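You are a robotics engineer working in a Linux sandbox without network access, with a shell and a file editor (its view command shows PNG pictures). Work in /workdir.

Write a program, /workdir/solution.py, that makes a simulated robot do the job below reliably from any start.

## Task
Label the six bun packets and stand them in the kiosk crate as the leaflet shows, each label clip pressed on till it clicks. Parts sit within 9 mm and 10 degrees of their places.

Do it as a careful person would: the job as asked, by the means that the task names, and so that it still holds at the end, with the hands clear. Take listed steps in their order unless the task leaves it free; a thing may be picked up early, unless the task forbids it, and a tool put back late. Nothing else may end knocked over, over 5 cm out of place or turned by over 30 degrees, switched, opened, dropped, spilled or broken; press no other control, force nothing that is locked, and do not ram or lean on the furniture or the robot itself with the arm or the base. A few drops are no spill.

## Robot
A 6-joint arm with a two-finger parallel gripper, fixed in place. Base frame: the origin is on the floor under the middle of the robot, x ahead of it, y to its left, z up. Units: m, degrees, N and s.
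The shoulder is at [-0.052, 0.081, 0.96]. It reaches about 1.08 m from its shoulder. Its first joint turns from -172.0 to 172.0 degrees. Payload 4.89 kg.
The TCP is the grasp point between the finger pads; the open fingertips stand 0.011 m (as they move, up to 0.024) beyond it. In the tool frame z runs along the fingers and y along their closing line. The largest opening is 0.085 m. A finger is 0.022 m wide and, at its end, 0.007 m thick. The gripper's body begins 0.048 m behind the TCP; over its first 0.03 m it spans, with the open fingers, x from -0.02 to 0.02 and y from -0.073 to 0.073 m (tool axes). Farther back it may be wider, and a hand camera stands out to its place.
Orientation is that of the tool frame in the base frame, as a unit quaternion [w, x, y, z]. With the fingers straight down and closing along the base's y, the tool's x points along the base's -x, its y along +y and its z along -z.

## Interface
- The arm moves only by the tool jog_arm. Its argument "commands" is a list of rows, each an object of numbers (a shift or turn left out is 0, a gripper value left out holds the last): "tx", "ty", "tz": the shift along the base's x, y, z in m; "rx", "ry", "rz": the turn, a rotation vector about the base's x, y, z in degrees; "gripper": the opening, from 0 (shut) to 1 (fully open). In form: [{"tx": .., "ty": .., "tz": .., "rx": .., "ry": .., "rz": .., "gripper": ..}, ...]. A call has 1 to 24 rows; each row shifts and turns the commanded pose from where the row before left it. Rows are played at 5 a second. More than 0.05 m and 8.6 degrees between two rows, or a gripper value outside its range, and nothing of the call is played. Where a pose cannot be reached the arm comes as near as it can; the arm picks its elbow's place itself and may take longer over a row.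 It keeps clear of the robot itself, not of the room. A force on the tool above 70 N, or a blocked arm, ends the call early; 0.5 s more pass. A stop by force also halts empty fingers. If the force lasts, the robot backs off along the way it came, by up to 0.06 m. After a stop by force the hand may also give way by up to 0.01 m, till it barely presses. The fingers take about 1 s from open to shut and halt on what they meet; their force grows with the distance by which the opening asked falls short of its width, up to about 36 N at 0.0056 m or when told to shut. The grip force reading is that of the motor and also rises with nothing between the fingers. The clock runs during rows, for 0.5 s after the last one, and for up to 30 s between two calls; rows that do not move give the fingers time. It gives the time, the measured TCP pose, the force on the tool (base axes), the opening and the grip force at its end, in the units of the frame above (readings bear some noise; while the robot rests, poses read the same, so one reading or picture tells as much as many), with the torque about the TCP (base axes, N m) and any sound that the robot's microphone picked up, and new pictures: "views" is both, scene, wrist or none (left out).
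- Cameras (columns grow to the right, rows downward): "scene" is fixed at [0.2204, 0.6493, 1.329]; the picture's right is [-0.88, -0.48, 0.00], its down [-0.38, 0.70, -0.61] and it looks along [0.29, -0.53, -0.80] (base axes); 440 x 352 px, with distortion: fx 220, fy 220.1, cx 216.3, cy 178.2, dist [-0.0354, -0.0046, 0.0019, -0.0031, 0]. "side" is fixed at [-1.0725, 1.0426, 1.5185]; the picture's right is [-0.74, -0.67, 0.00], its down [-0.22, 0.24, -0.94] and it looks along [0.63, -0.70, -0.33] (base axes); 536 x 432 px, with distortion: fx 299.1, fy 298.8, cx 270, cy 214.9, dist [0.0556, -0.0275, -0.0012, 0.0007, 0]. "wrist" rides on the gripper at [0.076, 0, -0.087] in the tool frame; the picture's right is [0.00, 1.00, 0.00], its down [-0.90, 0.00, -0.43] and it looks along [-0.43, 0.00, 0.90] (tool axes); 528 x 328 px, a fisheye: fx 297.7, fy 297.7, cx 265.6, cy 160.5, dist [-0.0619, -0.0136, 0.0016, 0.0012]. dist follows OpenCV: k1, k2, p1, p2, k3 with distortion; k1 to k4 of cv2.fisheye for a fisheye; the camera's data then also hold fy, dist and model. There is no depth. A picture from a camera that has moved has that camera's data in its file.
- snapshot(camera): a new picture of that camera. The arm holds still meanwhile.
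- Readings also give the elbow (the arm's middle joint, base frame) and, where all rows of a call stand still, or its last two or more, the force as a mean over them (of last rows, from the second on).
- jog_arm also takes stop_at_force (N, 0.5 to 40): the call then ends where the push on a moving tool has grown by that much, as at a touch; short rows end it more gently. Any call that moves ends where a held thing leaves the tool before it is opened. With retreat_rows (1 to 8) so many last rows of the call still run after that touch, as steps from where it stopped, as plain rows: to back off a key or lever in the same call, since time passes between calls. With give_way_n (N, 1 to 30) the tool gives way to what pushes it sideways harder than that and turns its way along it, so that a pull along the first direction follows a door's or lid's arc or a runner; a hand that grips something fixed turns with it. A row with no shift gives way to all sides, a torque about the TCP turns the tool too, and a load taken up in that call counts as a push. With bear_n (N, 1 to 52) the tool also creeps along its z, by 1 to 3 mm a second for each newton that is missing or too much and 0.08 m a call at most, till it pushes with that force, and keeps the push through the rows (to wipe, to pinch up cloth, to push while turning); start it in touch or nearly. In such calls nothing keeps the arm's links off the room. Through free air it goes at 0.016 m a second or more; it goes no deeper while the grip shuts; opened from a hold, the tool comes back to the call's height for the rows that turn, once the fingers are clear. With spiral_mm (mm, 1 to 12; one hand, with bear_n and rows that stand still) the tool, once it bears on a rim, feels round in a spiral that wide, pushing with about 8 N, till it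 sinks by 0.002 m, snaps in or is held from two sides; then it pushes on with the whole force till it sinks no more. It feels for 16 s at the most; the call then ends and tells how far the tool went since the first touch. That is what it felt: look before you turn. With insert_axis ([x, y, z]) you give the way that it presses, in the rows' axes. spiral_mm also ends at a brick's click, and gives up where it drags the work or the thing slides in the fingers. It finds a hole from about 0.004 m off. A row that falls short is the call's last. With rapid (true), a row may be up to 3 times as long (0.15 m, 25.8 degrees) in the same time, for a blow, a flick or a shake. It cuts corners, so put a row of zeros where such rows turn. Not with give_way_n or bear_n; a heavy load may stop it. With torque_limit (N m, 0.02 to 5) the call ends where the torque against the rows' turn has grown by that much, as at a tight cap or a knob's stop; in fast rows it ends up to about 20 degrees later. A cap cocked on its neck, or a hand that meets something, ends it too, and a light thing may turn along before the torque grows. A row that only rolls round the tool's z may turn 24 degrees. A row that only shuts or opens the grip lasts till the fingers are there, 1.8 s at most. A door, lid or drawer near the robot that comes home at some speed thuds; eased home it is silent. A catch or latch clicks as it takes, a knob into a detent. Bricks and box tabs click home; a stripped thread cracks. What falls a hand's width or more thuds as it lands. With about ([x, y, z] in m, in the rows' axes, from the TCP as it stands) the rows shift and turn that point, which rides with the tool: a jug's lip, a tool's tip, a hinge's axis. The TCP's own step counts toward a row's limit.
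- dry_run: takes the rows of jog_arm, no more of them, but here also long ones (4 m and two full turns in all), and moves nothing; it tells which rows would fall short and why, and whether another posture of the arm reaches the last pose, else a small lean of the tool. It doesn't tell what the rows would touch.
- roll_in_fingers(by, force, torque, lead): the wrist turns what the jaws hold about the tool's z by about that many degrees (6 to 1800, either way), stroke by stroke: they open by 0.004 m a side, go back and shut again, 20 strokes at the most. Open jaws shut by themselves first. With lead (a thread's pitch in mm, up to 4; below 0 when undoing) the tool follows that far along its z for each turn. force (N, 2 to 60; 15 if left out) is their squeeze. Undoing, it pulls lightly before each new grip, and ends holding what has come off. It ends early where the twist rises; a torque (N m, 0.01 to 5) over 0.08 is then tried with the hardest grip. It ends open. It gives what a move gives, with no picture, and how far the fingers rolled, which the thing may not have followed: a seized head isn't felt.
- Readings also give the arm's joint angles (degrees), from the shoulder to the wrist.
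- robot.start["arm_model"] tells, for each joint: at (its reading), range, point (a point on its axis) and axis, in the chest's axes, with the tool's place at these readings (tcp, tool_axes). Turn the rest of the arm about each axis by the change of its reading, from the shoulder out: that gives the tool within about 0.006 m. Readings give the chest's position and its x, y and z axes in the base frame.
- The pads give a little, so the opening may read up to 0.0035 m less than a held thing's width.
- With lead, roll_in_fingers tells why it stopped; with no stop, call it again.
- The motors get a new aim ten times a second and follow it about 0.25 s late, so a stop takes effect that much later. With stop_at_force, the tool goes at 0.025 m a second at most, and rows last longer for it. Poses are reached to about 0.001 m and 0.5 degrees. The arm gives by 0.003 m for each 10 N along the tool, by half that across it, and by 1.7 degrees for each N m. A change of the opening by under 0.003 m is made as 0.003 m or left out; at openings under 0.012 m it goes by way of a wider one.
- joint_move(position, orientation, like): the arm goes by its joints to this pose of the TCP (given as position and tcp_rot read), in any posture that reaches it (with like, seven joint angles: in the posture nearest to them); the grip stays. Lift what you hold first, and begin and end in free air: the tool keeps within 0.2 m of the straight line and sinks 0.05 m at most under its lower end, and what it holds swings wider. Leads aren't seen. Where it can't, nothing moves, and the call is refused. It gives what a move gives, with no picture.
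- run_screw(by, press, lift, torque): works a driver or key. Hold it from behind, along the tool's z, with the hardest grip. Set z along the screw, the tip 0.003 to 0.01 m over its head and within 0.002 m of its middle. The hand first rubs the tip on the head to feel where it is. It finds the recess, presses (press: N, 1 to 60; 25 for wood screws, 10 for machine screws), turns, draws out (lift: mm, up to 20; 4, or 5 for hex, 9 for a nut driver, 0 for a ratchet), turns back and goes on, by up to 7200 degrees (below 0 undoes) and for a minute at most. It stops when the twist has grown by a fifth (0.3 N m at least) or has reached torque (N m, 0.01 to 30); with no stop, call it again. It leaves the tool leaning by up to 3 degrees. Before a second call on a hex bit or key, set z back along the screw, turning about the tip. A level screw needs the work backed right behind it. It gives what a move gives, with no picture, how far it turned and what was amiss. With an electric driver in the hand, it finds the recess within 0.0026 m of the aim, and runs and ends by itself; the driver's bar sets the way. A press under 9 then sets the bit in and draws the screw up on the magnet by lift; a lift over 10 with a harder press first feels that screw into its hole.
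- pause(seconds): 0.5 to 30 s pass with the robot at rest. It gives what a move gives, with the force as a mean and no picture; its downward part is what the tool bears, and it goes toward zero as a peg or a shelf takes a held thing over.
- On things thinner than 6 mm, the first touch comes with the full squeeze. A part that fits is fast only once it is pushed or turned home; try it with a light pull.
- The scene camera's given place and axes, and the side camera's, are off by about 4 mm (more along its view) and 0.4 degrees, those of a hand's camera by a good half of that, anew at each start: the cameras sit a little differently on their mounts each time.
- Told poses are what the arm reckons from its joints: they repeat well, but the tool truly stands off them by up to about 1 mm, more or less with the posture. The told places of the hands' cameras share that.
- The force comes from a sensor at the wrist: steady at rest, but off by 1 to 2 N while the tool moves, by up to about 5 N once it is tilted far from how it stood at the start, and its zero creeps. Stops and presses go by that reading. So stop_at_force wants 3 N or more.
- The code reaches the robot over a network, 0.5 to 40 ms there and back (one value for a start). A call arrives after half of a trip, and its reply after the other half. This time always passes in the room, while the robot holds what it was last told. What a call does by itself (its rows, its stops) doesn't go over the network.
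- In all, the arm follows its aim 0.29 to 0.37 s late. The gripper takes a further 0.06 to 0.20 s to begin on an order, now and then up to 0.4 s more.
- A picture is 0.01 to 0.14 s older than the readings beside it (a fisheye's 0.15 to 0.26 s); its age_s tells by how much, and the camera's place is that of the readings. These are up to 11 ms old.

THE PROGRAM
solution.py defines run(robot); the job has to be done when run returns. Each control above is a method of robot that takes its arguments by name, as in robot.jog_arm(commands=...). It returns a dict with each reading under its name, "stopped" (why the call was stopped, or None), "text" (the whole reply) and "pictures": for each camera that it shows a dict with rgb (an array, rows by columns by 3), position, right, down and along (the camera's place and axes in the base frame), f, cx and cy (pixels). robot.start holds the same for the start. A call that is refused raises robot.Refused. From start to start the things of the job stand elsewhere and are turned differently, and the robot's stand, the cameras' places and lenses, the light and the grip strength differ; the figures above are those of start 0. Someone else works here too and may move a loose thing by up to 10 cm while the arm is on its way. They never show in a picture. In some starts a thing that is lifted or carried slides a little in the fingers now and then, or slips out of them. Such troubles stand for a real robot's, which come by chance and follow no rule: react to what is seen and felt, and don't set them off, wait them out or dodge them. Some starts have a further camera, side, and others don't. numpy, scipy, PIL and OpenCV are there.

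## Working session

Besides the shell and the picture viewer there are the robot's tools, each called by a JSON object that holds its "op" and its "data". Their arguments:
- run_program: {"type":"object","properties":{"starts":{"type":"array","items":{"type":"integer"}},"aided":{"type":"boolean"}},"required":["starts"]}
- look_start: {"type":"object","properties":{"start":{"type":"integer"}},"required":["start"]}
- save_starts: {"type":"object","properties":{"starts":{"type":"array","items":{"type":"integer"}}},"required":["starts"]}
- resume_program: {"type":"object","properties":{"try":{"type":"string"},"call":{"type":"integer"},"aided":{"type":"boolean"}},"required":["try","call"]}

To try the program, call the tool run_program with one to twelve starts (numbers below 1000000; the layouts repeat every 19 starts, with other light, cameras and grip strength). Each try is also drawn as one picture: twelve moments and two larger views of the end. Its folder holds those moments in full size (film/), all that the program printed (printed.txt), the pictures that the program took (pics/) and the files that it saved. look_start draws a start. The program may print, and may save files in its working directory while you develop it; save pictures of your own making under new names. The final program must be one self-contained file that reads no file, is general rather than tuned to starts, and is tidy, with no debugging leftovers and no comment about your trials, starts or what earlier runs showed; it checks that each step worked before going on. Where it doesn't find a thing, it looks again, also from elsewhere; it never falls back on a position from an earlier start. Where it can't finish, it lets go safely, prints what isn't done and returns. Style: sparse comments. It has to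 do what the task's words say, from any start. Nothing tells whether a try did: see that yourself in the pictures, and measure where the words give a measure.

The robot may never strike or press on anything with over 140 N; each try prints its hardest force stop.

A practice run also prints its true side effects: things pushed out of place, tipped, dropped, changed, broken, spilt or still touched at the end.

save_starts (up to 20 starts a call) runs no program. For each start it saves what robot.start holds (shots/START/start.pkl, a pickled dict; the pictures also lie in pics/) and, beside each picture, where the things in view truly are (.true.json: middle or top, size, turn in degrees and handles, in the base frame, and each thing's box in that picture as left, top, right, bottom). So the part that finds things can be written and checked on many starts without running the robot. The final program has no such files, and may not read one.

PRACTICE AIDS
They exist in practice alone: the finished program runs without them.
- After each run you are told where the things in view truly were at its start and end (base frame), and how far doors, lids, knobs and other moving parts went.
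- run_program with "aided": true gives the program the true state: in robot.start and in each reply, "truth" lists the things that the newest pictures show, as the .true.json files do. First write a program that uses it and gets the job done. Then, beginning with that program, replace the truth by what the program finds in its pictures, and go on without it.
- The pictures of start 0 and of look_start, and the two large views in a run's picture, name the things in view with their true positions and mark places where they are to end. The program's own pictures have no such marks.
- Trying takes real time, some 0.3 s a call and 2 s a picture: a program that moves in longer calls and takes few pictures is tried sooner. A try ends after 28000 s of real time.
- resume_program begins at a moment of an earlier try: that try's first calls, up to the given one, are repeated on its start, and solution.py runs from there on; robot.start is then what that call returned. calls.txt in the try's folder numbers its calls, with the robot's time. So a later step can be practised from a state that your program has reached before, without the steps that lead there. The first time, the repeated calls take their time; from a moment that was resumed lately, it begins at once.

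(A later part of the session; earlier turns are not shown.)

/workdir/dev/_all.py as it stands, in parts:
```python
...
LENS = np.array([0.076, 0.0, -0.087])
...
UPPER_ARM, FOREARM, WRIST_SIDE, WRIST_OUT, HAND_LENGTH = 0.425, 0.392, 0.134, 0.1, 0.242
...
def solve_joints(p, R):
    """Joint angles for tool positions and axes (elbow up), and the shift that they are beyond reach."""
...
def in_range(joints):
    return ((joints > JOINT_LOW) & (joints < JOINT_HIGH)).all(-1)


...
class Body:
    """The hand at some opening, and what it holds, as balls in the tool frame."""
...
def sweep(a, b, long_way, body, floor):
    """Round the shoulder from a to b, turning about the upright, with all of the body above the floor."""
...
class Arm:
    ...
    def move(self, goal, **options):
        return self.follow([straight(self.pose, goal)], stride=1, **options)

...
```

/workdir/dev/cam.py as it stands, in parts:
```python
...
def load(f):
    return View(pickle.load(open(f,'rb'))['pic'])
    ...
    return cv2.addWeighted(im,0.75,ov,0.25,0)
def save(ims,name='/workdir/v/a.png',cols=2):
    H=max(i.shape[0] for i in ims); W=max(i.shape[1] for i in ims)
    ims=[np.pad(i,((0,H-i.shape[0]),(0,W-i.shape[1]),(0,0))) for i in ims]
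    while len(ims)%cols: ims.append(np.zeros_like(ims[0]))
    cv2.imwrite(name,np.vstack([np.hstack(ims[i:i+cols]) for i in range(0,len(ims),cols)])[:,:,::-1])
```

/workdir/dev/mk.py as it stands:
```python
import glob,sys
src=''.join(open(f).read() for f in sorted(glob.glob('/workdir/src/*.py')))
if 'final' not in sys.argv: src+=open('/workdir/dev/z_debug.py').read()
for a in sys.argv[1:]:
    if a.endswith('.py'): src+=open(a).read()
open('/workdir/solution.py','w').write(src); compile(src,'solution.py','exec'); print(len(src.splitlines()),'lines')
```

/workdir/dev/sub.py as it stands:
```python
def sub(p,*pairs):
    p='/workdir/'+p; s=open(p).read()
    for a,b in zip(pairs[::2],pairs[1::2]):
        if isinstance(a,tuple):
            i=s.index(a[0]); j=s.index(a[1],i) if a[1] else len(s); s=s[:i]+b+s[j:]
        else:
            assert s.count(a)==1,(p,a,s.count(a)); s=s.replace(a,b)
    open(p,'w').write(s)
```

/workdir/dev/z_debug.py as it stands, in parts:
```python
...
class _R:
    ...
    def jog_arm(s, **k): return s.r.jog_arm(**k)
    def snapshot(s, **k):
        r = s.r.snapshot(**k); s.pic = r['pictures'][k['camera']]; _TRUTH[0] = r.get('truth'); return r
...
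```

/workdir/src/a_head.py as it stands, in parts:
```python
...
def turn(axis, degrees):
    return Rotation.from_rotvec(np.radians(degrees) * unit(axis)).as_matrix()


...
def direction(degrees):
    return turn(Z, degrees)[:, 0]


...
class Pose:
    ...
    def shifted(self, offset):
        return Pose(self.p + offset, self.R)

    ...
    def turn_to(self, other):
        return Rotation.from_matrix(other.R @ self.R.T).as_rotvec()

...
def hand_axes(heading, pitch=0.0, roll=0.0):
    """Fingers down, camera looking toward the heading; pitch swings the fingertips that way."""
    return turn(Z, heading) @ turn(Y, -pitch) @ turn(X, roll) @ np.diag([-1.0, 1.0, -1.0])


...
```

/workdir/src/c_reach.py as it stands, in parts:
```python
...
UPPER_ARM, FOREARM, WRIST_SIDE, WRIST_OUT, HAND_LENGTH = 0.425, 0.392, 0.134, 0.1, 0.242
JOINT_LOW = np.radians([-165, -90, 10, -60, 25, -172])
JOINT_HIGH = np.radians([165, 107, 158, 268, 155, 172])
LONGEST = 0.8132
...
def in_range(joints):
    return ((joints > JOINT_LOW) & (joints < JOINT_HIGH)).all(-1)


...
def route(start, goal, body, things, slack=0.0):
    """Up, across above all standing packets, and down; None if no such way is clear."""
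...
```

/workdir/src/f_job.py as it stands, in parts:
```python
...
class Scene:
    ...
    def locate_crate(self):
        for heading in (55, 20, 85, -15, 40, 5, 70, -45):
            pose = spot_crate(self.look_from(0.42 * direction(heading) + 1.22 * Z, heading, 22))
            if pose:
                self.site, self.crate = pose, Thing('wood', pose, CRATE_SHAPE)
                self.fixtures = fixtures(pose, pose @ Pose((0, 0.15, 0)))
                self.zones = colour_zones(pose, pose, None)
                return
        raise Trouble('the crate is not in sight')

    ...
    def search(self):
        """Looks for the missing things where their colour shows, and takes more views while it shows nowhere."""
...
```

{"op": "resume_program", "data": {"try": "015_start27", "call": 114}}

```text
start 27: the program ran to its end; ended at 222 s after 1 calls; force stops 0; side effects: kiosk cocoa broken; picture: runs/016_start27/film.png
truly, at the start (base frame, m): golden bun packet middle [0.77, 0.409, 0.819], turned 24.0 degrees; golden bun packet middle [0.956, -0.141, 0.819], turned -48.0 degrees; sugared bun packet middle [1.091, -0.013, 0.819], turned -52.0 degrees; sugared bun packet middle [0.647, 0.313, 0.819], turned -17.0 degrees; cocoa bun packet middle [0.572, 0.24, 0.819], turned -49.0 degrees; cocoa bun packet middle [1.031, -0.097, 0.819], turned -45.0 degrees; red label clip middle [0.798, -0.106, 0.777], turned -49.0 degrees; red label clip middle [0.647, 0.065, 0.777], turned -49.0 degrees; green label clip middle [0.597, 0.122, 0.777], turned -49.0 degrees; green label clip middle [0.748, -0.049, 0.777], turned -49.0 degrees; blue label clip middle [0.697, 0.008, 0.777], turned -49.0 degrees; blue label clip middle [0.848, -0.163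, 0.777], turned -49.0 degrees; label rail middle [0.722, -0.021, 0.765], turned -49.0 degrees; wooden kiosk crate middle [0.87, 0.113, 0.776], turned -45.0 degrees
truly, at the end (base frame, m): golden bun packet middle [0.77, 0.409, 0.819], turned 24.0 degrees; golden bun packet middle [0.956, -0.141, 0.819], turned -48.0 degrees; sugared bun packet middle [0.619, 0.589, 0.819], turned 47.0 degrees; sugared bun packet middle [0.647, 0.313, 0.819], turned -17.0 degrees; cocoa bun packet middle [0.478, 0.703, 0.819], turned 59.0 degrees; cocoa bun packet middle [1.031, -0.097, 0.819], turned -45.0 degrees; red label clip middle [0.647, 0.065, 0.777], turned -49.0 degrees; green label clip middle [0.597, 0.122, 0.777], turned -49.0 degrees; blue label clip middle [0.697, 0.008, 0.777], turned -49.0 degrees; gift box right lid wing middle [0.388, 0.68, 0.741], turned to 0.0 degrees (shut 90.0, open 0.0); gift box right back ear middle [0.335, 0.617, 0.741], turned to 0.0 degrees (shut 90.0, open 0.0); gift box tuck flap middle [0.35, 0.824, 0.741], turned to -0.0 degrees (shut 90.0, open 0.0); gift box lid middle [0.296, 0.77, 0.741], turned to -0.0 degrees (shut 90.0, open 0.0); leaflet middle [0.491, 0.964, 0.873], turned -45.0 degrees; label feeder middle [0.457, 0.457, 0.777], turned -45.0 degrees; red sticker middle [0.423, 0.423, 0.815], turned -45.0 degrees
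truly, parts that move: gift box right inner wall turns from 90 (shut) to 0 (open) degrees: 0 at the start, 0 to 0 on the way, 0 at the end; gift box right wall top turns from 90 (shut) to 0 (open) degrees: 0 at the start, 0 to 0 on the way, 0 at the end; gift box right lid wing turns from 90 (shut) to 0 (open) degrees: 0 at the start, 0 to 0 on the way, 0 at the end; gift box right back ear turns from 90 (shut) to 0 (open) degrees: 0 at the start, 0 to 0 on the way, 0 at the end; gift box tuck flap turns from 90 (shut) to 0 (open) degrees: -0 at the start, -0 to -0 on the way, -0 at the end; gift box lid turns from 90 (shut) to 0 (open) degrees: -0 at the start, -0 to -0 on the way, -0 at the end
```

{"op": "resume_program", "data": {"try": "015_start27", "call": 103}}

```text
start 27: the program ran to its end; ended at 195 s after 1 calls; force stops 0; side effects: none; picture: runs/017_start27/film.png
truly, at the start (base frame, m): golden bun packet middle [0.77, 0.409, 0.819], turned 24.0 degrees; golden bun packet middle [0.956, -0.141, 0.819], turned -48.0 degrees; sugared bun packet middle [1.091, -0.013, 0.819], turned -52.0 degrees; sugared bun packet middle [0.647, 0.313, 0.819], turned -17.0 degrees; cocoa bun packet middle [0.572, 0.24, 0.819], turned -49.0 degrees; cocoa bun packet middle [1.031, -0.097, 0.819], turned -45.0 degrees; red label clip middle [0.798, -0.106, 0.777], turned -49.0 degrees; red label clip middle [0.647, 0.065, 0.777], turned -49.0 degrees; green label clip middle [0.597, 0.122, 0.777], turned -49.0 degrees; green label clip middle [0.748, -0.049, 0.777], turned -49.0 degrees; blue label clip middle [0.697, 0.008, 0.777], turned -49.0 degrees; blue label clip middle [0.848, -0.163, 0.777], turned -49.0 degrees; label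 rail middle [0.722, -0.021, 0.765], turned -49.0 degrees; wooden kiosk crate middle [0.87, 0.113, 0.776], turned -45.0 degrees
truly, at the end (base frame, m): golden bun packet middle [0.77, 0.409, 0.819], turned 24.0 degrees; golden bun packet middle [0.956, -0.141, 0.819], turned -48.0 degrees; sugared bun packet middle [0.619, 0.589, 0.819], turned 47.0 degrees; sugared bun packet middle [0.647, 0.313, 0.819], turned -17.0 degrees; cocoa bun packet middle [0.485, 0.191, 0.761], turned 35.0 degrees; cocoa bun packet middle [1.031, -0.097, 0.819], turned -45.0 degrees; red label clip middle [0.647, 0.065, 0.777], turned -49.0 degrees; green label clip middle [0.597, 0.122, 0.777], turned -49.0 degrees; blue label clip middle [0.697, 0.008, 0.777], turned -49.0 degrees; label rail middle [0.722, -0.021, 0.765], turned -49.0 degrees; red sticker middle [0.423, 0.423, 0.815], turned -45.0 degrees; label feeder middle [0.457, 0.457, 0.777], turned -45.0 degrees; wooden kiosk crate middle [0.87, 0.113, 0.776], turned -45.0 degrees; gift box right inner wall middle [0.328, 0.513, 0.741], turned to 0.0 degrees (shut 90.0, open 0.0)
truly, parts that move: gift box right inner wall turns from 90 (shut) to 0 (open) degrees: 0 at the start, 0 to 0 on the way, 0 at the end; gift box right wall top turns from 90 (shut) to 0 (open) degrees: 0 at the start, 0 to 0 on the way, 0 at the end; gift box right lid wing turns from 90 (shut) to 0 (open) degrees: 0 at the start, 0 to 0 on the way, 0 at the end; gift box right back ear turns from 90 (shut) to 0 (open) degrees: 0 at the start, 0 to 0 on the way, 0 at the end
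```

```bash
cd /workdir && cat > solution.py <<'E'
def run(robot):
    z={'tx':0}
    for g in (0.026,0.022,0.019,0.016):
        r=robot.jog_arm(commands=[dict(z,gripper=g/0.085),z,z,z],views='both')
        print(g,r['grip_width'],r['grasp_force'],r['wrist_force'],r['position'])
E
```

```text
(no output)
```

{"op": "resume_program", "data": {"try": "015_start27", "call": 103}}

```text
start 27: the program ran to its end; ended at 200 s after 4 calls; force stops 0; side effects: kiosk cocoa is still touched; picture: runs/018_start27/film.png
truly, at the start (base frame, m): golden bun packet middle [0.77, 0.409, 0.819], turned 24.0 degrees; golden bun packet middle [0.956, -0.141, 0.819], turned -48.0 degrees; sugared bun packet middle [1.091, -0.013, 0.819], turned -52.0 degrees; sugared bun packet middle [0.647, 0.313, 0.819], turned -17.0 degrees; cocoa bun packet middle [0.572, 0.24, 0.819], turned -49.0 degrees; cocoa bun packet middle [1.031, -0.097, 0.819], turned -45.0 degrees; red label clip middle [0.798, -0.106, 0.777], turned -49.0 degrees; red label clip middle [0.647, 0.065, 0.777], turned -49.0 degrees; green label clip middle [0.597, 0.122, 0.777], turned -49.0 degrees; green label clip middle [0.748, -0.049, 0.777], turned -49.0 degrees; blue label clip middle [0.697, 0.008, 0.777], turned -49.0 degrees; blue label clip middle [0.848, -0.163, 0.777], turned -49.0 degrees; label rail middle [0.722, -0.021, 0.765], turned -49.0 degrees; wooden kiosk crate middle [0.87, 0.113, 0.776], turned -45.0 degrees
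truly, at the end (base frame, m): golden bun packet middle [0.77, 0.409, 0.819], turned 24.0 degrees; golden bun packet middle [0.956, -0.141, 0.819], turned -48.0 degrees; sugared bun packet middle [0.619, 0.589, 0.819], turned 47.0 degrees; sugared bun packet middle [0.647, 0.313, 0.819], turned -17.0 degrees; cocoa bun packet middle [0.484, 0.194, 0.763], turned 35.0 degrees; cocoa bun packet middle [1.031, -0.097, 0.819], turned -45.0 degrees; green label clip middle [0.597, 0.122, 0.777], turned -49.0 degrees; label rail middle [0.722, -0.021, 0.765], turned -49.0 degrees; red sticker middle [0.423, 0.423, 0.815], turned -45.0 degrees; label feeder middle [0.457, 0.457, 0.777], turned -45.0 degrees; wooden kiosk crate middle [0.87, 0.113, 0.776], turned -45.0 degrees; gift box right inner wall middle [0.328, 0.513, 0.741], turned to 0.0 degrees (shut 90.0, open 0.0)
truly, parts that move: gift box right inner wall turns from 90 (shut) to 0 (open) degrees: 0 at the start, 0 to 0 on the way, 0 at the end
0.026 0.0263 0.1 [-0.2, -2.4, -2.0] [0.5262, 0.1262, 0.7734]
0.022 0.0223 0.1 [0.7, -2.4, -2.3] [0.5257, 0.1266, 0.7733]
0.019 0.0194 0.0 [0.4, -2.5, -2.1] [0.5257, 0.1266, 0.7732]
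0.016 0.0166 0.2 [0.6, -2.4, -2.5] [0.5257, 0.1266, 0.7731]
```

```bash
cd /workdir && cat > solution.py <<'E'
def run(robot):
    r=robot.jog_arm(commands=[{'tx':0}]*3,views='both')
    print(r['grip_width'],r['grasp_force'],r['wrist_force'],r['position'])
E
```

```text
(no output)
```

{"op": "resume_program", "data": {"try": "015_start27", "call": 106}}

```text
start 27: the program ran to its end; ended at 202 s after 1 calls; force stops 0; side effects: kiosk cocoa broken; kiosk cocoa is still touched; picture: runs/019_start27/film.png
truly, at the start (base frame, m): golden bun packet middle [0.77, 0.409, 0.819], turned 24.0 degrees; golden bun packet middle [0.956, -0.141, 0.819], turned -48.0 degrees; sugared bun packet middle [1.091, -0.013, 0.819], turned -52.0 degrees; sugared bun packet middle [0.647, 0.313, 0.819], turned -17.0 degrees; cocoa bun packet middle [0.572, 0.24, 0.819], turned -49.0 degrees; cocoa bun packet middle [1.031, -0.097, 0.819], turned -45.0 degrees; red label clip middle [0.798, -0.106, 0.777], turned -49.0 degrees; red label clip middle [0.647, 0.065, 0.777], turned -49.0 degrees; green label clip middle [0.597, 0.122, 0.777], turned -49.0 degrees; green label clip middle [0.748, -0.049, 0.777], turned -49.0 degrees; blue label clip middle [0.697, 0.008, 0.777], turned -49.0 degrees; blue label clip middle [0.848, -0.163, 0.777], turned -49.0 degrees; label rail middle [0.722, -0.021, 0.765], turned -49.0 degrees; wooden kiosk crate middle [0.87, 0.113, 0.776], turned -45.0 degrees
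truly, at the end (base frame, m): golden bun packet middle [0.77, 0.409, 0.819], turned 24.0 degrees; golden bun packet middle [0.956, -0.141, 0.819], turned -48.0 degrees; sugared bun packet middle [0.619, 0.589, 0.819], turned 47.0 degrees; sugared bun packet middle [0.647, 0.313, 0.819], turned -17.0 degrees; cocoa bun packet middle [0.471, 0.217, 0.796], turned 33.0 degrees; cocoa bun packet middle [1.031, -0.097, 0.819], turned -45.0 degrees; red label clip middle [0.647, 0.065, 0.777], turned -49.0 degrees; green label clip middle [0.597, 0.122, 0.777], turned -49.0 degrees; red sticker middle [0.423, 0.423, 0.815], turned -45.0 degrees; label rail middle [0.722, -0.021, 0.765], turned -49.0 degrees; label feeder middle [0.457, 0.457, 0.777], turned -45.0 degrees; wooden kiosk crate middle [0.87, 0.113, 0.776], turned -45.0 degrees; gift box right inner wall middle [0.328, 0.513, 0.741], turned to 0.0 degrees (shut 90.0, open 0.0); gift box right wall top middle [0.307, 0.534, 0.741], turned to 0.0 degrees (shut 90.0, open 0.0)
truly, parts that move: gift box right inner wall turns from 90 (shut) to 0 (open) degrees: 0 at the start, 0 to 0 on the way, 0 at the end; gift box right wall top turns from 90 (shut) to 0 (open) degrees: 0 at the start, 0 to 0 on the way, 0 at the end
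0.0022 37.7 [0.2, -2.1, -1.7] [0.5135, 0.1533, 0.8372]
```

{"op": "resume_program", "data": {"try": "015_start27", "call": 105}}

```text
start 27: the program ran to its end; ended at 200 s after 1 calls; force stops 0; side effects: kiosk cocoa is still touched; picture: runs/020_start27/film.png
truly, at the start (base frame, m): golden bun packet middle [0.77, 0.409, 0.819], turned 24.0 degrees; golden bun packet middle [0.956, -0.141, 0.819], turned -48.0 degrees; sugared bun packet middle [1.091, -0.013, 0.819], turned -52.0 degrees; sugared bun packet middle [0.647, 0.313, 0.819], turned -17.0 degrees; cocoa bun packet middle [0.572, 0.24, 0.819], turned -49.0 degrees; cocoa bun packet middle [1.031, -0.097, 0.819], turned -45.0 degrees; red label clip middle [0.798, -0.106, 0.777], turned -49.0 degrees; red label clip middle [0.647, 0.065, 0.777], turned -49.0 degrees; green label clip middle [0.597, 0.122, 0.777], turned -49.0 degrees; green label clip middle [0.748, -0.049, 0.777], turned -49.0 degrees; blue label clip middle [0.697, 0.008, 0.777], turned -49.0 degrees; blue label clip middle [0.848, -0.163, 0.777], turned -49.0 degrees; label rail middle [0.722, -0.021, 0.765], turned -49.0 degrees; wooden kiosk crate middle [0.87, 0.113, 0.776], turned -45.0 degrees
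truly, at the end (base frame, m): golden bun packet middle [0.77, 0.409, 0.819], turned 24.0 degrees; golden bun packet middle [0.956, -0.141, 0.819], turned -48.0 degrees; sugared bun packet middle [0.619, 0.589, 0.819], turned 47.0 degrees; sugared bun packet middle [0.647, 0.313, 0.819], turned -17.0 degrees; cocoa bun packet middle [0.472, 0.215, 0.793], turned 36.0 degrees; cocoa bun packet middle [1.031, -0.097, 0.819], turned -45.0 degrees; red label clip middle [0.647, 0.065, 0.777], turned -49.0 degrees; green label clip middle [0.597, 0.122, 0.777], turned -49.0 degrees; red sticker middle [0.423, 0.423, 0.815], turned -45.0 degrees; label rail middle [0.722, -0.021, 0.765], turned -49.0 degrees; label feeder middle [0.457, 0.457, 0.777], turned -45.0 degrees; wooden kiosk crate middle [0.87, 0.113, 0.776], turned -45.0 degrees; gift box right inner wall middle [0.328, 0.513, 0.741], turned to 0.0 degrees (shut 90.0, open 0.0); gift box right wall top middle [0.307, 0.534, 0.741], turned to 0.0 degrees (shut 90.0, open 0.0)
truly, parts that move: gift box right inner wall turns from 90 (shut) to 0 (open) degrees: 0 at the start, 0 to 0 on the way, 0 at the end; gift box right wall top turns from 90 (shut) to 0 (open) degrees: 0 at the start, 0 to 0 on the way, 0 at the end
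0.0166 0.3 [-0.2, -2.3, -2.8] [0.5134, 0.1534, 0.837]
```

```bash
cd /workdir && grep -E "^\[(9[0-9]|10[0-9])\]" runs/015_start27/log.txt | cut -c1-120; awk 'NR>=44 && NR<=54' runs/015_start27/calls.txt | tr '\n' ';'; cat > dev/x1.py <<'E'


def run(robot):
    arm = Arm(robot); print(arm.opening, arm.pose.p)
    arm.move(arm.pose.shifted(0.25 * Z))
    top = Pose((0.55, 0.2, 1.15), hand_axes(20)); arm.move(top)
    for pitch, roll in ((0, 35), (0, 70), (0, 0), (45, 0), (80, 0), (0, 0)):
        arm.move(Pose(top.p, hand_axes(20, pitch, roll)))
        r = robot.pause(seconds=1.0); print(pitch, roll, r['grip_width'], r['wrist_force'], r['torque'], [(t['centre'], t['tilt']) for t in robot.snapshot(camera='wrist').get('truth', []) if 'cocoa' in t['name'] and t['centre'][2] > 0.9])
E
python3 dev/mk.py final dev/x1.py
```

```text
[90]    view 11
[90]   -> sight cocoa moved [ 0.6 -0.9  0. ] 1.0 true-est [-0.3  0.7 -0. ] yaw 0.7 tilt 0/0.0 
[98]   -> take width 0.0022 F [-0.58  0.7   0.14] 
44 81.7 s jog_arm;45 83.2 s jog_arm;46 88.7 s jog_arm;47 89.6 s jog_arm;48 90.5 s jog_arm;49 90.5 s snapshot;50 91.8 s jog_arm;51 94.5 s jog_arm;52 95.5 s jog_arm;53 96.6 s jog_arm;54 98.5 s jog_arm;1525 lines
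```

{"op": "resume_program", "data": {"try": "015_start27", "call": 54, "aided": true}}

```text
start 27: the program ran to its end; ended at 154 s after 23 calls; force stops 0; side effects: kiosk cocoa is still touched; picture: runs/021_start27/film.png
truly, at the start (base frame, m): golden bun packet middle [0.77, 0.409, 0.819], turned 24.0 degrees; golden bun packet middle [0.956, -0.141, 0.819], turned -48.0 degrees; sugared bun packet middle [1.091, -0.013, 0.819], turned -52.0 degrees; sugared bun packet middle [0.647, 0.313, 0.819], turned -17.0 degrees; cocoa bun packet middle [0.572, 0.24, 0.819], turned -49.0 degrees; cocoa bun packet middle [1.031, -0.097, 0.819], turned -45.0 degrees; red label clip middle [0.798, -0.106, 0.777], turned -49.0 degrees; red label clip middle [0.647, 0.065, 0.777], turned -49.0 degrees; green label clip middle [0.597, 0.122, 0.777], turned -49.0 degrees; green label clip middle [0.748, -0.049, 0.777], turned -49.0 degrees; blue label clip middle [0.697, 0.008, 0.777], turned -49.0 degrees; blue label clip middle [0.848, -0.163, 0.777], turned -49.0 degrees; label rail middle [0.722, -0.021, 0.765], turned -49.0 degrees; wooden kiosk crate middle [0.87, 0.113, 0.776], turned -45.0 degrees
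truly, at the end (base frame, m): golden bun packet middle [0.77, 0.409, 0.819], turned 24.0 degrees; golden bun packet middle [0.956, -0.141, 0.819], turned -48.0 degrees; sugared bun packet middle [0.619, 0.589, 0.819], turned 47.0 degrees; sugared bun packet middle [0.647, 0.313, 0.819], turned -17.0 degrees; cocoa bun packet middle [0.538, 0.194, 1.07], turned 20.0 degrees; cocoa bun packet middle [1.031, -0.097, 0.819], turned -45.0 degrees; red label clip middle [0.798, -0.106, 0.777], turned -49.0 degrees; red label clip middle [0.647, 0.065, 0.777], turned -49.0 degrees; green label clip middle [0.597, 0.122, 0.777], turned -49.0 degrees; green label clip middle [0.748, -0.049, 0.777], turned -49.0 degrees; blue label clip middle [0.697, 0.008, 0.777], turned -49.0 degrees; blue label clip middle [0.848, -0.163, 0.777], turned -49.0 degrees; red sticker middle [0.423, 0.423, 0.815], turned -45.0 degrees
truly, parts that move: gift box right inner wall turns from 90 (shut) to 0 (open) degrees: 0 at the start, 0 to 0 on the way, 0 at the end; gift box right wall top turns from 90 (shut) to 0 (open) degrees: 0 at the start, 0 to 0 on the way, 0 at the end; gift box right lid wing turns from 90 (shut) to 0 (open) degrees: 0 at the start, 0 to 0 on the way, 0 at the end; gift box right back ear turns from 90 (shut) to 0 (open) degrees: 0 at the start, 0 to 0 on the way, 0 at the end
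0.0022 [0.5669 0.2445 0.9006]
0 35 0.0022 [0.3, -1.6, -2.1] [0.23, 0.08, -0.02] [([0.52, 0.239, 1.084], 37)]
0 70 0.0022 [-0.5, -2.2, -2.9] [0.27, 0.07, -0.18] [([0.51, 0.267, 1.12], 70)]
0 0 0.0022 [-0.6, 0.0, -1.3] [0.01, -0.1, 0.02] [([0.537, 0.196, 1.069], 15)]
45 0 0.0022 [-1.3, 0.1, -0.3] [-0.03, -0.03, 0.0] [([0.593, 0.217, 1.082], 30)]
80 0 0.0022 [-2.1, 0.1, -0.1] [-0.06, 0.12, -0.08] [([0.622, 0.226, 1.122], 65)]
0 0 0.0022 [0.1, -0.5, -1.3] [0.08, 0.0, 0.01] [([0.538, 0.194, 1.07], 15)]
```

```bash
cd /workdir; cat > dev/x1.py <<'E'


def run(robot):
    import pickle
    arm = Arm(robot); rng = np.random.default_rng(0); out = []
    while len(out) < 900:
        b = rng.uniform(-50, 125); r = rng.uniform(0.3, 0.75); z = rng.uniform(0.76, 1.3)
        R = turn(direction(rng.uniform(0, 360)), rng.uniform(0, 65)) @ hand_axes(b + rng.uniform(-150, 150))
        goal = Pose(r * direction(b) + z * Z, R)
        j, beyond = solve_joints(goal.p[None], goal.R[None])
        if not in_range(j)[0] or beyond.any(): continue
        way = sweep(arm.pose, goal, 0, Body(0.05), 0.0)
        if not way.possible: continue
        rows, last = [], arm.pose
        for i in np.linspace(0, len(way.p) - 1, 9).astype(int)[1:]:
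            rows.append(row(way.p[i] - last.p, last.turn_to(way[i]))); last = way[i]
        try: t = robot.dry_run(commands=rows)['text']
        except robot.Refused as e: t = 'refused ' + str(e)
        out.append((goal.p, goal.R, j[0], t))
    pickle.dump(out, open('probe.pkl', 'wb'))
E
python3 dev/mk.py final dev/x1.py
```

```text
1536 lines
```

{"op": "run_program", "data": {"starts": [29], "aided": true}}

```text
start 29: the program ran to its end; ended at 9 s after 900 calls; force stops 0; side effects: none; picture: runs/022_start29/film.png
truly, at the start (base frame, m): golden bun packet middle [0.667, 0.627, 0.819], turned -167.0 degrees; golden bun packet middle [0.901, -0.057, 0.819], turned 52.0 degrees; sugared bun packet middle [1.018, 0.117, 0.819], turned 83.0 degrees; sugared bun packet middle [0.68, 0.488, 0.819], turned 51.0 degrees; cocoa bun packet middle [0.546, 0.419, 0.819], turned -123.0 degrees; cocoa bun packet middle [0.925, 0.357, 0.819], turned -31.0 degrees; red label clip middle [0.751, 0.034, 0.777], turned -44.0 degrees; red label clip middle [0.587, 0.193, 0.777], turned -44.0 degrees; green label clip middle [0.533, 0.246, 0.777], turned -44.0 degrees; green label clip middle [0.697, 0.087, 0.777], turned -44.0 degrees; blue label clip middle [0.642, 0.14, 0.777], turned -44.0 degrees; red sticker middle [0.352, 0.564, 0.815], turned -45.0 degrees; gift box right front ear middle [0.154, 0.647, 0.741], turned to -0.0 degrees (shut 90.0, open 0.0); label feeder middle [0.386, 0.598, 0.777], turned -45.0 degrees; gift box right inner wall middle [0.257, 0.655, 0.741], turned to 0.0 degrees (shut 90.0, open 0.0); gift box right wall top middle [0.236, 0.676, 0.741], turned to 0.0 degrees (shut 90.0, open 0.0)
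truly, at the end (base frame, m): golden bun packet middle [0.667, 0.627, 0.819], turned -167.0 degrees; golden bun packet middle [0.901, -0.057, 0.819], turned 52.0 degrees; sugared bun packet middle [1.018, 0.117, 0.819], turned 83.0 degrees; sugared bun packet middle [0.68, 0.488, 0.819], turned 51.0 degrees; cocoa bun packet middle [0.546, 0.419, 0.819], turned -123.0 degrees; cocoa bun packet middle [0.925, 0.357, 0.819], turned -31.0 degrees; red label clip middle [0.751, 0.034, 0.777], turned -44.0 degrees; red label clip middle [0.587, 0.193, 0.777], turned -44.0 degrees; green label clip middle [0.533, 0.246, 0.777], turned -44.0 degrees; green label clip middle [0.697, 0.087, 0.777], turned -44.0 degrees; blue label clip middle [0.642, 0.14, 0.777], turned -44.0 degrees; red sticker middle [0.352, 0.564, 0.815], turned -45.0 degrees; gift box right front ear middle [0.154, 0.647, 0.741], turned to -0.0 degrees (shut 90.0, open 0.0); label feeder middle [0.386, 0.598, 0.777], turned -45.0 degrees; gift box right inner wall middle [0.257, 0.655, 0.741], turned to 0.0 degrees (shut 90.0, open 0.0); gift box right wall top middle [0.236, 0.676, 0.741], turned to 0.0 degrees (shut 90.0, open 0.0)
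truly, parts that move: gift box right front ear turns from 90 (shut) to 0 (open) degrees: -0 at the start, -0 to -0 on the way, -0 at the end; gift box right inner wall turns from 90 (shut) to 0 (open) degrees: 0 at the start, 0 to 0 on the way, 0 at the end; gift box right wall top turns from 90 (shut) to 0 (open) degrees: 0 at the start, 0 to 0 on the way, 0 at the end
```

```bash
cd /workdir/dev && cat > t33.py <<'E'
from L import *
out=pickle.load(open('/workdir/runs/022_start29/probe.pkl','rb'))
import collections
print(collections.Counter(re.sub(r'[\d.]+','#',t)[:110] for *_,t in out).most_common(6))
bad=[o for o in out if 'row 8' in o[3] or re.search(r'rows?[^:]*\b8\b',o[3])]
print(len(bad)); print(bad[0][3][:600])
E
python3 t33.py
```

```text
[('every row is in reach', 768), ("would fall short: row #, #, #, #, #, #, # (row #: the arm would meet the robot's body; short by # m and # degr", 52), ("would fall short: row #, #, #, #, #, #, #, # (row #: the arm would meet the robot's body; short by # m and # d", 30), ("would fall short: row #, #, #, #, #, # (row #: the arm would meet the robot's body; short by # m and # degrees", 12), ("would fall short: row # (row #: the arm would meet the robot's body; short by # m and # degrees; no clear post", 10), ("would fall short: row #, #, #, # (row #: the arm would meet the robot's body; short by # m and # degrees; anot", 8)]
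130
would fall short: row 1, 2, 3, 4, 5, 6, 7, 8 (row 1: the arm would meet the robot's body; short by 0.018 m and 8.0 degrees; no clear posture reaches the last pose from here; it does with the tool turned by [1.0, -12.0, -9.0] degrees about the base axes)
```

```bash
cd /workdir/dev && cat > t33.py <<'E'
from L import *
out=pickle.load(open('/workdir/runs/022_start29/probe.pkl','rb'))
start=Pose((0.2346, 0.4687, 1.1034),np.diag([-1.,1,-1]))
import matplotlib; matplotlib.use('Agg'); import matplotlib.pyplot as plt
G=[];B=[]
for p,R,j,t in out:
    way=sweep(start,Pose(p,R),0,Body(0.05),0.0); idx=np.linspace(0,len(way.p)-1,9).astype(int)[1:]
    m=re.search(r'fall short: row (\d)',t); first=int(m.group(1)) if m else 9
    for k,i in enumerate(idx,1):
        if k<=first:
            jj=solve_joints(way.p[i][None],way.R[i][None])[0][0]; (B if k==first else G).append((*np.degrees(jj),*way.p[i],*(way.p[i]-HAND_LENGTH*way.R[i][:,2])))
G=np.array(G);B=np.array(B); print(len(G),len(B))
f,a=plt.subplots(2,3,figsize=(13,8)); a=a.ravel()
for ax,(i,k) in zip(a,((0,1),(0,2),(1,2),(3,4),(9,10),(2,3))):
    ax.plot(G[:,i],G[:,k],'.',ms=2); ax.plot(B[:,i],B[:,k],'r.',ms=5); ax.set_title(f'{i} vs {k}')
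plt.tight_layout(); plt.savefig('/workdir/v/a.png',dpi=75)
E
python3 t33.py
```

```text
Traceback (most recent call last):
  File "/workdir/dev/t33.py", line 4, in <module>
    import matplotlib; matplotlib.use('Agg'); import matplotlib.pyplot as plt
    ^^^^^^^^^^^^^^^^^
ModuleNotFoundError: No module named 'matplotlib'
```

View /workdir/v/a.png

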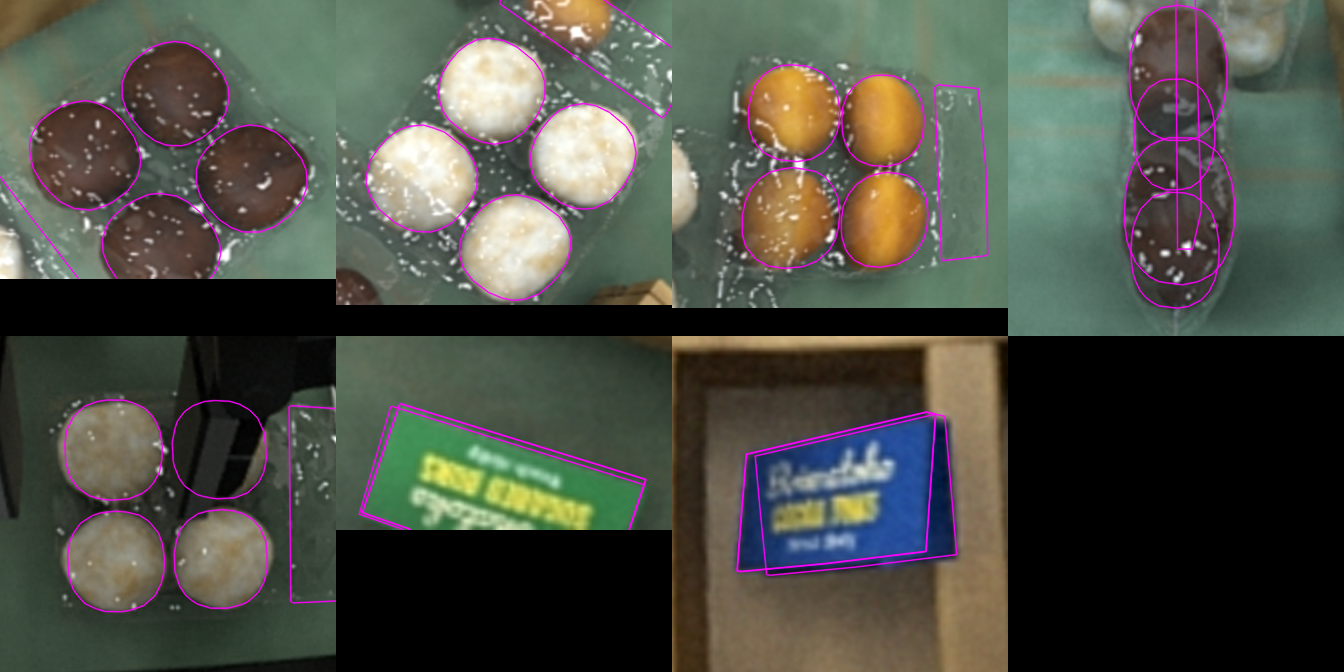

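```bash
cd /workdir/dev && sed -i '/matplotlib/d; /plt\./d; /^for ax/d; /ax\.plot/d' t33.py && cat >> t33.py <<'E'
def tab(i,k,bi,bk):
    print('rows',i,'cols',k,' '.join(f'{x:7.2f}' for x in bk[:-1]))
    for a,b in zip(bi,bi[1:]):
        f=lambda A,c,d:int(((A[:,i]>=a)&(A[:,i]<b)&(A[:,k]>=c)&(A[:,k]<d)).sum())
        print(f'{a:13.2f}',' '.join(f'{f(B,c,d):3d}/{f(G,c,d):<3d}' for c,d in zip(bk,bk[1:])))
tab(0,1,np.arange(-90,131,20),np.arange(-50,71,15))
tab(2,1,np.arange(60,171,15),np.arange(-50,71,15))
E
python3 t33.py
```

```text
6405 132
rows 0 cols 1  -50.00  -35.00  -20.00   -5.00   10.00   25.00   40.00   55.00
       -90.00   0/2     0/8     0/10    0/10    0/6     0/1     0/1     0/0  
       -70.00   0/4     0/17    0/28    0/33    0/24    0/14    0/2     0/1  
       -50.00   0/5     0/23    0/65    0/72    0/76    0/23    0/9     0/0  
       -30.00   0/6     0/35    0/96    0/159   0/98    0/39    0/11    0/0  
       -10.00   0/1     0/34    1/156   0/282   0/145   0/56    0/9     0/3  
        10.00   0/0     0/10    1/236   0/510   0/186   0/51    0/13    0/3  
        30.00   0/0     2/0    45/205   0/1053   0/185   0/49    0/13    0/0  
        50.00   0/0     0/0    58/113   0/1070   0/191   0/63    0/9     0/0  
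        70.00   0/0     0/0    12/22    0/316   2/178   0/64    0/14    0/0  
        90.00   0/0     0/0     2/2     3/66    0/99    0/50    0/18    0/2  
       110.00   0/0     0/0     0/0     0/7     0/16    3/18    1/5     0/0  
rows 2 cols 1  -50.00  -35.00  -20.00   -5.00   10.00   25.00   40.00   55.00
        60.00   0/0     0/0     0/0     0/49    0/199   1/63    0/35    0/1  
        75.00   0/0     0/3     0/48    1/542   0/330   0/105   0/18    0/0  
        90.00   0/1     0/22   68/327   0/1992   0/311   1/87    0/8     0/0  
       105.00   0/7     2/40   47/337   0/703   0/220   1/61    1/4     0/0  
       120.00   0/5     0/43    4/167   2/225   1/75    1/22    0/5     0/2  
       135.00   0/6     0/18    0/50    0/59    2/19    0/3     0/0     0/0  
       150.00   0/0     0/2     0/4     0/7     0/4     0/4     0/1     0/0  
```

```bash
cd /workdir/dev && sed -i '/^tab(/d' t33.py && cat >> t33.py <<'E'
tab(0,1,np.arange(20,125,10),np.arange(-16,9,3))
rest=B[~((B[:,0]>25)&(B[:,1]<-3))]; print(rest.round(2))
r=np.hypot(G[:,9]-0.06,G[:,10]); print(np.sort(r)[:12],np.sort(np.hypot(G[:,9],G[:,10]))[:12])
p=np.array([0.3252,0.2946,0.8251]); z=turn(np.cross(Z,[0.89,0.45,0]),-60)@-Z; print(z,p-HAND_LENGTH*z)
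E
python3 t33.py
```

```text
6405 132
rows 0 cols 1  -16.00  -13.00  -10.00   -7.00   -4.00   -1.00    2.00    5.00
        20.00   0/11    1/37    0/39    0/58    0/67    0/68    0/59    0/47 
        30.00   0/8     1/14    5/52    0/66    0/81    0/102   0/76    0/54 
        40.00   0/3     5/11   21/24   11/109   0/221   0/224   0/99    0/61 
        50.00   3/2     5/6    22/25   15/88    0/209   0/204   0/113   0/48 
        60.00   1/0     1/2     7/13    2/42    0/108   0/110   0/97    0/63 
        70.00   0/0     2/2     5/7     2/14    0/31    0/42    0/48    0/45 
        80.00   0/0     0/1     2/1     1/10    0/21    0/18    0/21    0/29 
        90.00   0/0     1/0     0/0     1/4     1/6     0/10    0/7     0/12 
       100.00   0/0     0/0     0/0     0/1     2/2     0/1     0/5     0/6  
       110.00   0/0     0/0     0/0     0/0     0/0     0/0     0/1     0/3  
[[ 127.92   26.07   63.45   99.73  129.98   45.21   -0.36    0.57    1.18   -0.46    0.45    1.36]
 [ 128.17   32.15  125.99  170.04  147.37  143.26   -0.19    0.43    0.85   -0.34    0.29    0.98]
 [  73.42   18.74  122.61  159.62  149.2    34.52    0.28    0.47    0.97    0.07    0.49    1.09]
 [ 131.32   29.28  100.93  149.45  132.97   49.42   -0.35    0.52    0.94   -0.44    0.36    1.11]
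 [ 126.44   31.71  107.01  138.78  117.96  -37.67   -0.3     0.46    0.81   -0.39    0.39    1.03]
 [ 128.03   46.64  105.98  188.2   134.78    9.38   -0.32    0.55    0.82   -0.4     0.37    0.96]
 [  81.5    15.8   145.    152.58  149.88   69.84    0.18    0.31    0.86   -0.02    0.36    0.98]
 [   3.33   -6.79  129.58  134.34  153.34 -115.88    0.46   -0.06    1.08    0.43    0.16    1.19]
 [-106.87   19.55  147.47  120.08   44.14   -6.23    0.3    -0.26    0.79    0.1    -0.32    0.91]
 [  98.79   -2.81  126.65  139.39  113.69    9.45   -0.05    0.45    0.98   -0.13    0.38    1.19]]
[0.1571 0.1585 0.2012 0.2021 0.2068 0.2121 0.2216 0.222  0.2226 0.2405 0.2432 0.2463] [0.2031 0.2145 0.2547 0.2605 0.2648 0.2656 0.2734 0.2812 0.2815 0.2826 0.2857 0.2909]
[ 0.7729  0.3908 -0.5   ] [0.1382 0.2    0.9461]
```

```bash
cd /workdir/dev && cat > e1.py <<'E'
from sub import sub
sub('src/c_reach.py',
'JOINT_LOW = np.radians([-165, -90, 10, -60, 25, -172])\nJOINT_HIGH = np.radians([165, 107, 158, 268, 155, 172])',
'JOINT_LOW = np.radians([-90, -90, 10, -60, 25, -172])\nJOINT_HIGH = np.radians([115, 107, 142, 268, 155, 172])',
'''    return ((joints > JOINT_LOW) & (joints < JOINT_HIGH)).all(-1)
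''','''    """Within the joints' limits and clear of the robot's body."""
    swing, lift, elbow, _, lean, _ = np.degrees(np.moveaxis(joints, -1, 0))
    clear = ((swing < 20) | (lift > -4)) & ((elbow < 110) | (lean < 145))
    return clear & ((joints > JOINT_LOW) & (joints < JOINT_HIGH)).all(-1)
''')
sub('src/f_job.py','0.42 * direction(heading)','0.47 * direction(heading)')
E
python3 e1.py; cat > t34.py <<'E'
from L import *
start=Pose((0.2346, 0.4687, 1.1034),np.diag([-1.,1,-1]))
for h in (55, 20, 85, -15, 40, 5, 70, -45):
    ax=hand_axes(h,22); g=Pose(0.47*direction(h)+1.22*Z-ax@LENS,ax); j=solve_joints(g.p[None],g.R[None])[0]
    print(h,np.degrees(j).round(),in_range(j),route(start,g,Body(0.085),[]) is not None); start=g
import glob
for d in sorted(glob.glob('/workdir/runs/01[23]_start*')):
    J=[]
    for f in sorted(glob.glob(d+'/v*.pkl'))[2:]:
        D=pickle.load(open(f,'rb')); J.append(solve_joints(D['p'][None],D['R'][None])[0][0])
    J=np.array(J); print(d[-8:],len(J),(~in_range(J)).sum(),np.degrees(J[:,1].min()).round(),np.degrees(J[:,2].max()).round(),end=' | ')
E
python3 t34.py
```

```text
55 [[ 44.  -7. 101. 115.  86. -10.]] [False] False
20 [[  4. -11. 104. 114.  84. -14.]] [ True] False
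85 [[ 76.  -3.  97. 116.  87.  -8.]] [ True] False
-15 [[-35. -11. 104. 114.  82. -19.]] [ True] False
40 [[ 27.  -9. 103. 115.  85. -12.]] [False] False
5 [[-13. -11. 104. 114.  83. -17.]] [ True] False
70 [[ 60.  -5.  99. 116.  86.  -9.]] [False] False
-45 [[-68.  -9. 102. 114.  82. -22.]] [ True] False
2_start0 11 1 12.0 142.0 | 2_start1 39 0 5.0 115.0 | 2_start2 32 0 12.0 109.0 | 2_start3 37 0 6.0 115.0 | 2_start4 39 0 12.0 127.0 | 2_start5 37 0 -2.0 127.0 | _start10 15 1 2.0 148.0 | _start11 44 0 0.0 120.0 | _start12 10 0 4.0 100.0 | _start13 37 0 4.0 112.0 | _start14 37 0 -1.0 127.0 | _start15 37 0 0.0 127.0 | _start16 37 1 8.0 141.0 | _start18 37 0 -2.0 120.0 | _start19 43 1 12.0 126.0 | 3_start6 37 0 5.0 119.0 | 3_start8 39 1 4.0 114.0 | 3_start9 7 0 7.0 99.0 | 
```

```bash
cd /workdir/dev && sed -i '/^tab(/d; /^rest=/d; /^r=np/d; /^p=np/d' t33.py && cat >> t33.py <<'E'
sel=lambda A:A[(A[:,0]>30)&(A[:,1]<-4)]
B,G=sel(B),sel(G)
tab(3,4,np.arange(40,161,15),np.arange(50,141,15))
tab(2,1,np.arange(85,130,5),np.arange(-22,-3,3))
print(B[:8].round(2))
E
python3 t33.py; ls /workdir/shots | head -30; python3 - <<'E'
import pickle,glob
for f in sorted(glob.glob('/workdir/shots/*/start.pkl'))[:19]:
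    s=pickle.load(open(f,'rb')); print(s['position'],s['joint angles'],s['chest position'])
E
```

```text
6405 132
rows 3 cols 4   50.00   65.00   80.00   95.00  110.00  125.00
        40.00   0/0     0/2     0/0     0/0     0/1     0/0  
        55.00   0/0     0/4     0/0     0/2     0/0     0/0  
        70.00   0/0     2/7     0/6     2/12    0/0     0/0  
        85.00   0/4     1/10   34/143   8/27    2/4     0/0  
       100.00   0/2     2/12   43/125  13/51    1/7     0/2  
       115.00   0/2     0/3     3/35    6/12    0/4     0/1  
       130.00   0/2     0/1     0/8     0/4     1/1     0/2  
       145.00   0/1     0/0     0/2     0/2     0/1     0/0  
rows 2 cols 1  -22.00  -19.00  -16.00  -13.00  -10.00   -7.00
        85.00   0/0     0/0     0/0     0/1     0/4     0/5  
        90.00   0/0     1/0     0/0     1/0     1/7     1/30 
        95.00   0/0     0/0     1/0     0/2    14/12    5/73 
       100.00   0/0     0/1     1/2     6/9    19/21   18/94 
       105.00   1/0     1/0     0/1     4/5    12/20    5/52 
       110.00   0/0     1/1     0/3     2/3    14/17    3/38 
       115.00   1/0     1/0     0/1     1/4     2/19    0/16 
       120.00   0/0     0/0     1/2     1/5     0/11    0/13 
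[[ 59.06  -7.56 103.9  103.16  91.32  44.94   0.19   0.46   1.11   0.17   0.44   1.35]
 [ 56.42  -9.92  99.11 102.32  99.69  17.84   0.24   0.44   1.17   0.18   0.42   1.41]
 [ 51.36 -16.24 105.99 110.11  46.8  100.22   0.09   0.52   1.24   0.18   0.37   1.4 ]
 [ 61.1   -6.66 114.77 115.46  83.91  31.04   0.14   0.47   1.03   0.15   0.43   1.27]
 [ 67.76  -7.79 100.14  97.72  92.84  44.54   0.12   0.47   1.13   0.1    0.45   1.37]
 [ 47.52  -8.05  96.75  88.61  89.96  18.35   0.25   0.41   1.15   0.25   0.41   1.39]
 [ 91.94 -10.41  91.82 105.51 105.54 -62.19  -0.03   0.49   1.26  -0.09   0.4    1.48]
 [ 50.91  -5.68 104.07 101.02  87.78  47.8    0.24   0.44   1.09   0.24   0.43   1.33]]
0
1
10
11
12
13
14
15
16
17
18
2
3
4
5
6
7
8
9
[0.2346, 0.4687, 1.1034] [54.1, -1.1, 0.0, 96.9, 95.9, 90.1, 54.1] [0.0001, 0.0, 0.96]
[0.5299, 0.1824, 1.0825] [5.8, -0.2, 0.0, 99.0, 98.8, 90.0, 5.8] [0.0001, -0.0001, 0.96]
[0.4783, 0.4112, 1.0086] [31.3, 13.4, 0.0, 94.8, 108.2, 90.0, 31.3] [-0.0, -0.0, 0.9601]
[0.5541, 0.0835, 1.0277] [-6.0, 1.1, 0.0, 106.0, 107.1, 90.0, -6.0] [0.0001, -0.0001, 0.9598]
[0.5601, 0.0226, 1.0393] [-12.9, 0.6, 0.0, 104.8, 105.3, 90.0, -12.9] [0.0001, 0.0, 0.96]
[0.4815, 0.3, 1.007] [20.4, 4.3, 0.0, 105.9, 110.1, 90.0, 20.4] [0.0001, 0.0002, 0.9599]
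[0.3633, 0.3571, 1.002] [33.0, -2.3, 0.0, 113.3, 111.0, 90.0, 33.0] [0.0001, 0.0, 0.9603]
[0.4946, -0.1538, 1.0721] [-36.4, -6.1, 0.0, 106.1, 100.1, 90.0, -36.5] [0.0001, 0.0001, 0.96]
[0.5061, 0.3989, 1.0958] [28.9, 12.6, 0.0, 82.9, 95.6, 90.0, 28.9] [0.0, -0.0001, 0.96]
[0.537, 0.297, 1.0955] [18.1, 7.6, 0.0, 88.9, 96.5, 90.0, 18.1] [0.0001, -0.0, 0.9601]
[0.4021, 0.3675, 1.0406] [31.6, 0.7, 0.0, 104.4, 105.1, 90.0, 31.5] [0.0001, -0.0001, 0.9601]
[0.5063, 0.0564, 1.0875] [-10.1, -8.1, 0.0, 105.6, 97.7, 90.0, -10.2] [-0.0002, 0.0001, 0.96]
[0.2531, 0.4447, 1.0974] [50.5, -3.2, 0.0, 99.8, 96.6, 90.0, 50.5] [-0.0001, 0.0, 0.96]
[0.5695, 0.0363, 1.0597] [-11.2, 1.3, 0.0, 100.9, 102.2, 90.0, -11.2] [0.0001, -0.0001, 0.96]
[0.2631, 0.5114, 1.0791] [54.3, 6.3, 0.0, 92.7, 99.0, 90.0, 54.3] [-0.0, -0.0, 0.9602]
[0.4531, 0.4316, 1.0593] [34.4, 11.3, 0.0, 89.7, 101.1, 90.0, 34.5] [0.0001, -0.0, 0.96]
[0.3531, 0.4454, 1.0473] [42.1, 4.8, 0.0, 99.1, 103.9, 90.0, 42.0] [-0.0001, -0.0, 0.9602]
[0.5505, 0.1084, 0.9977] [-3.0, 2.7, 0.0, 109.0, 111.7, 90.1, -2.9] [0.0, -0.0, 0.9601]
[0.6269, -0.1123, 1.0917] [-24.7, 9.8, 0.0, 86.8, 96.6, 90.0, -24.6] [0.0002, -0.0002, 0.96]
```

{"op": "save_starts", "data": {"starts": [29]}}

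```text
shots/29: start.pkl, pics/000_scene.true.json, pics/000_wrist.true.json, pics/000_side.true.json
```

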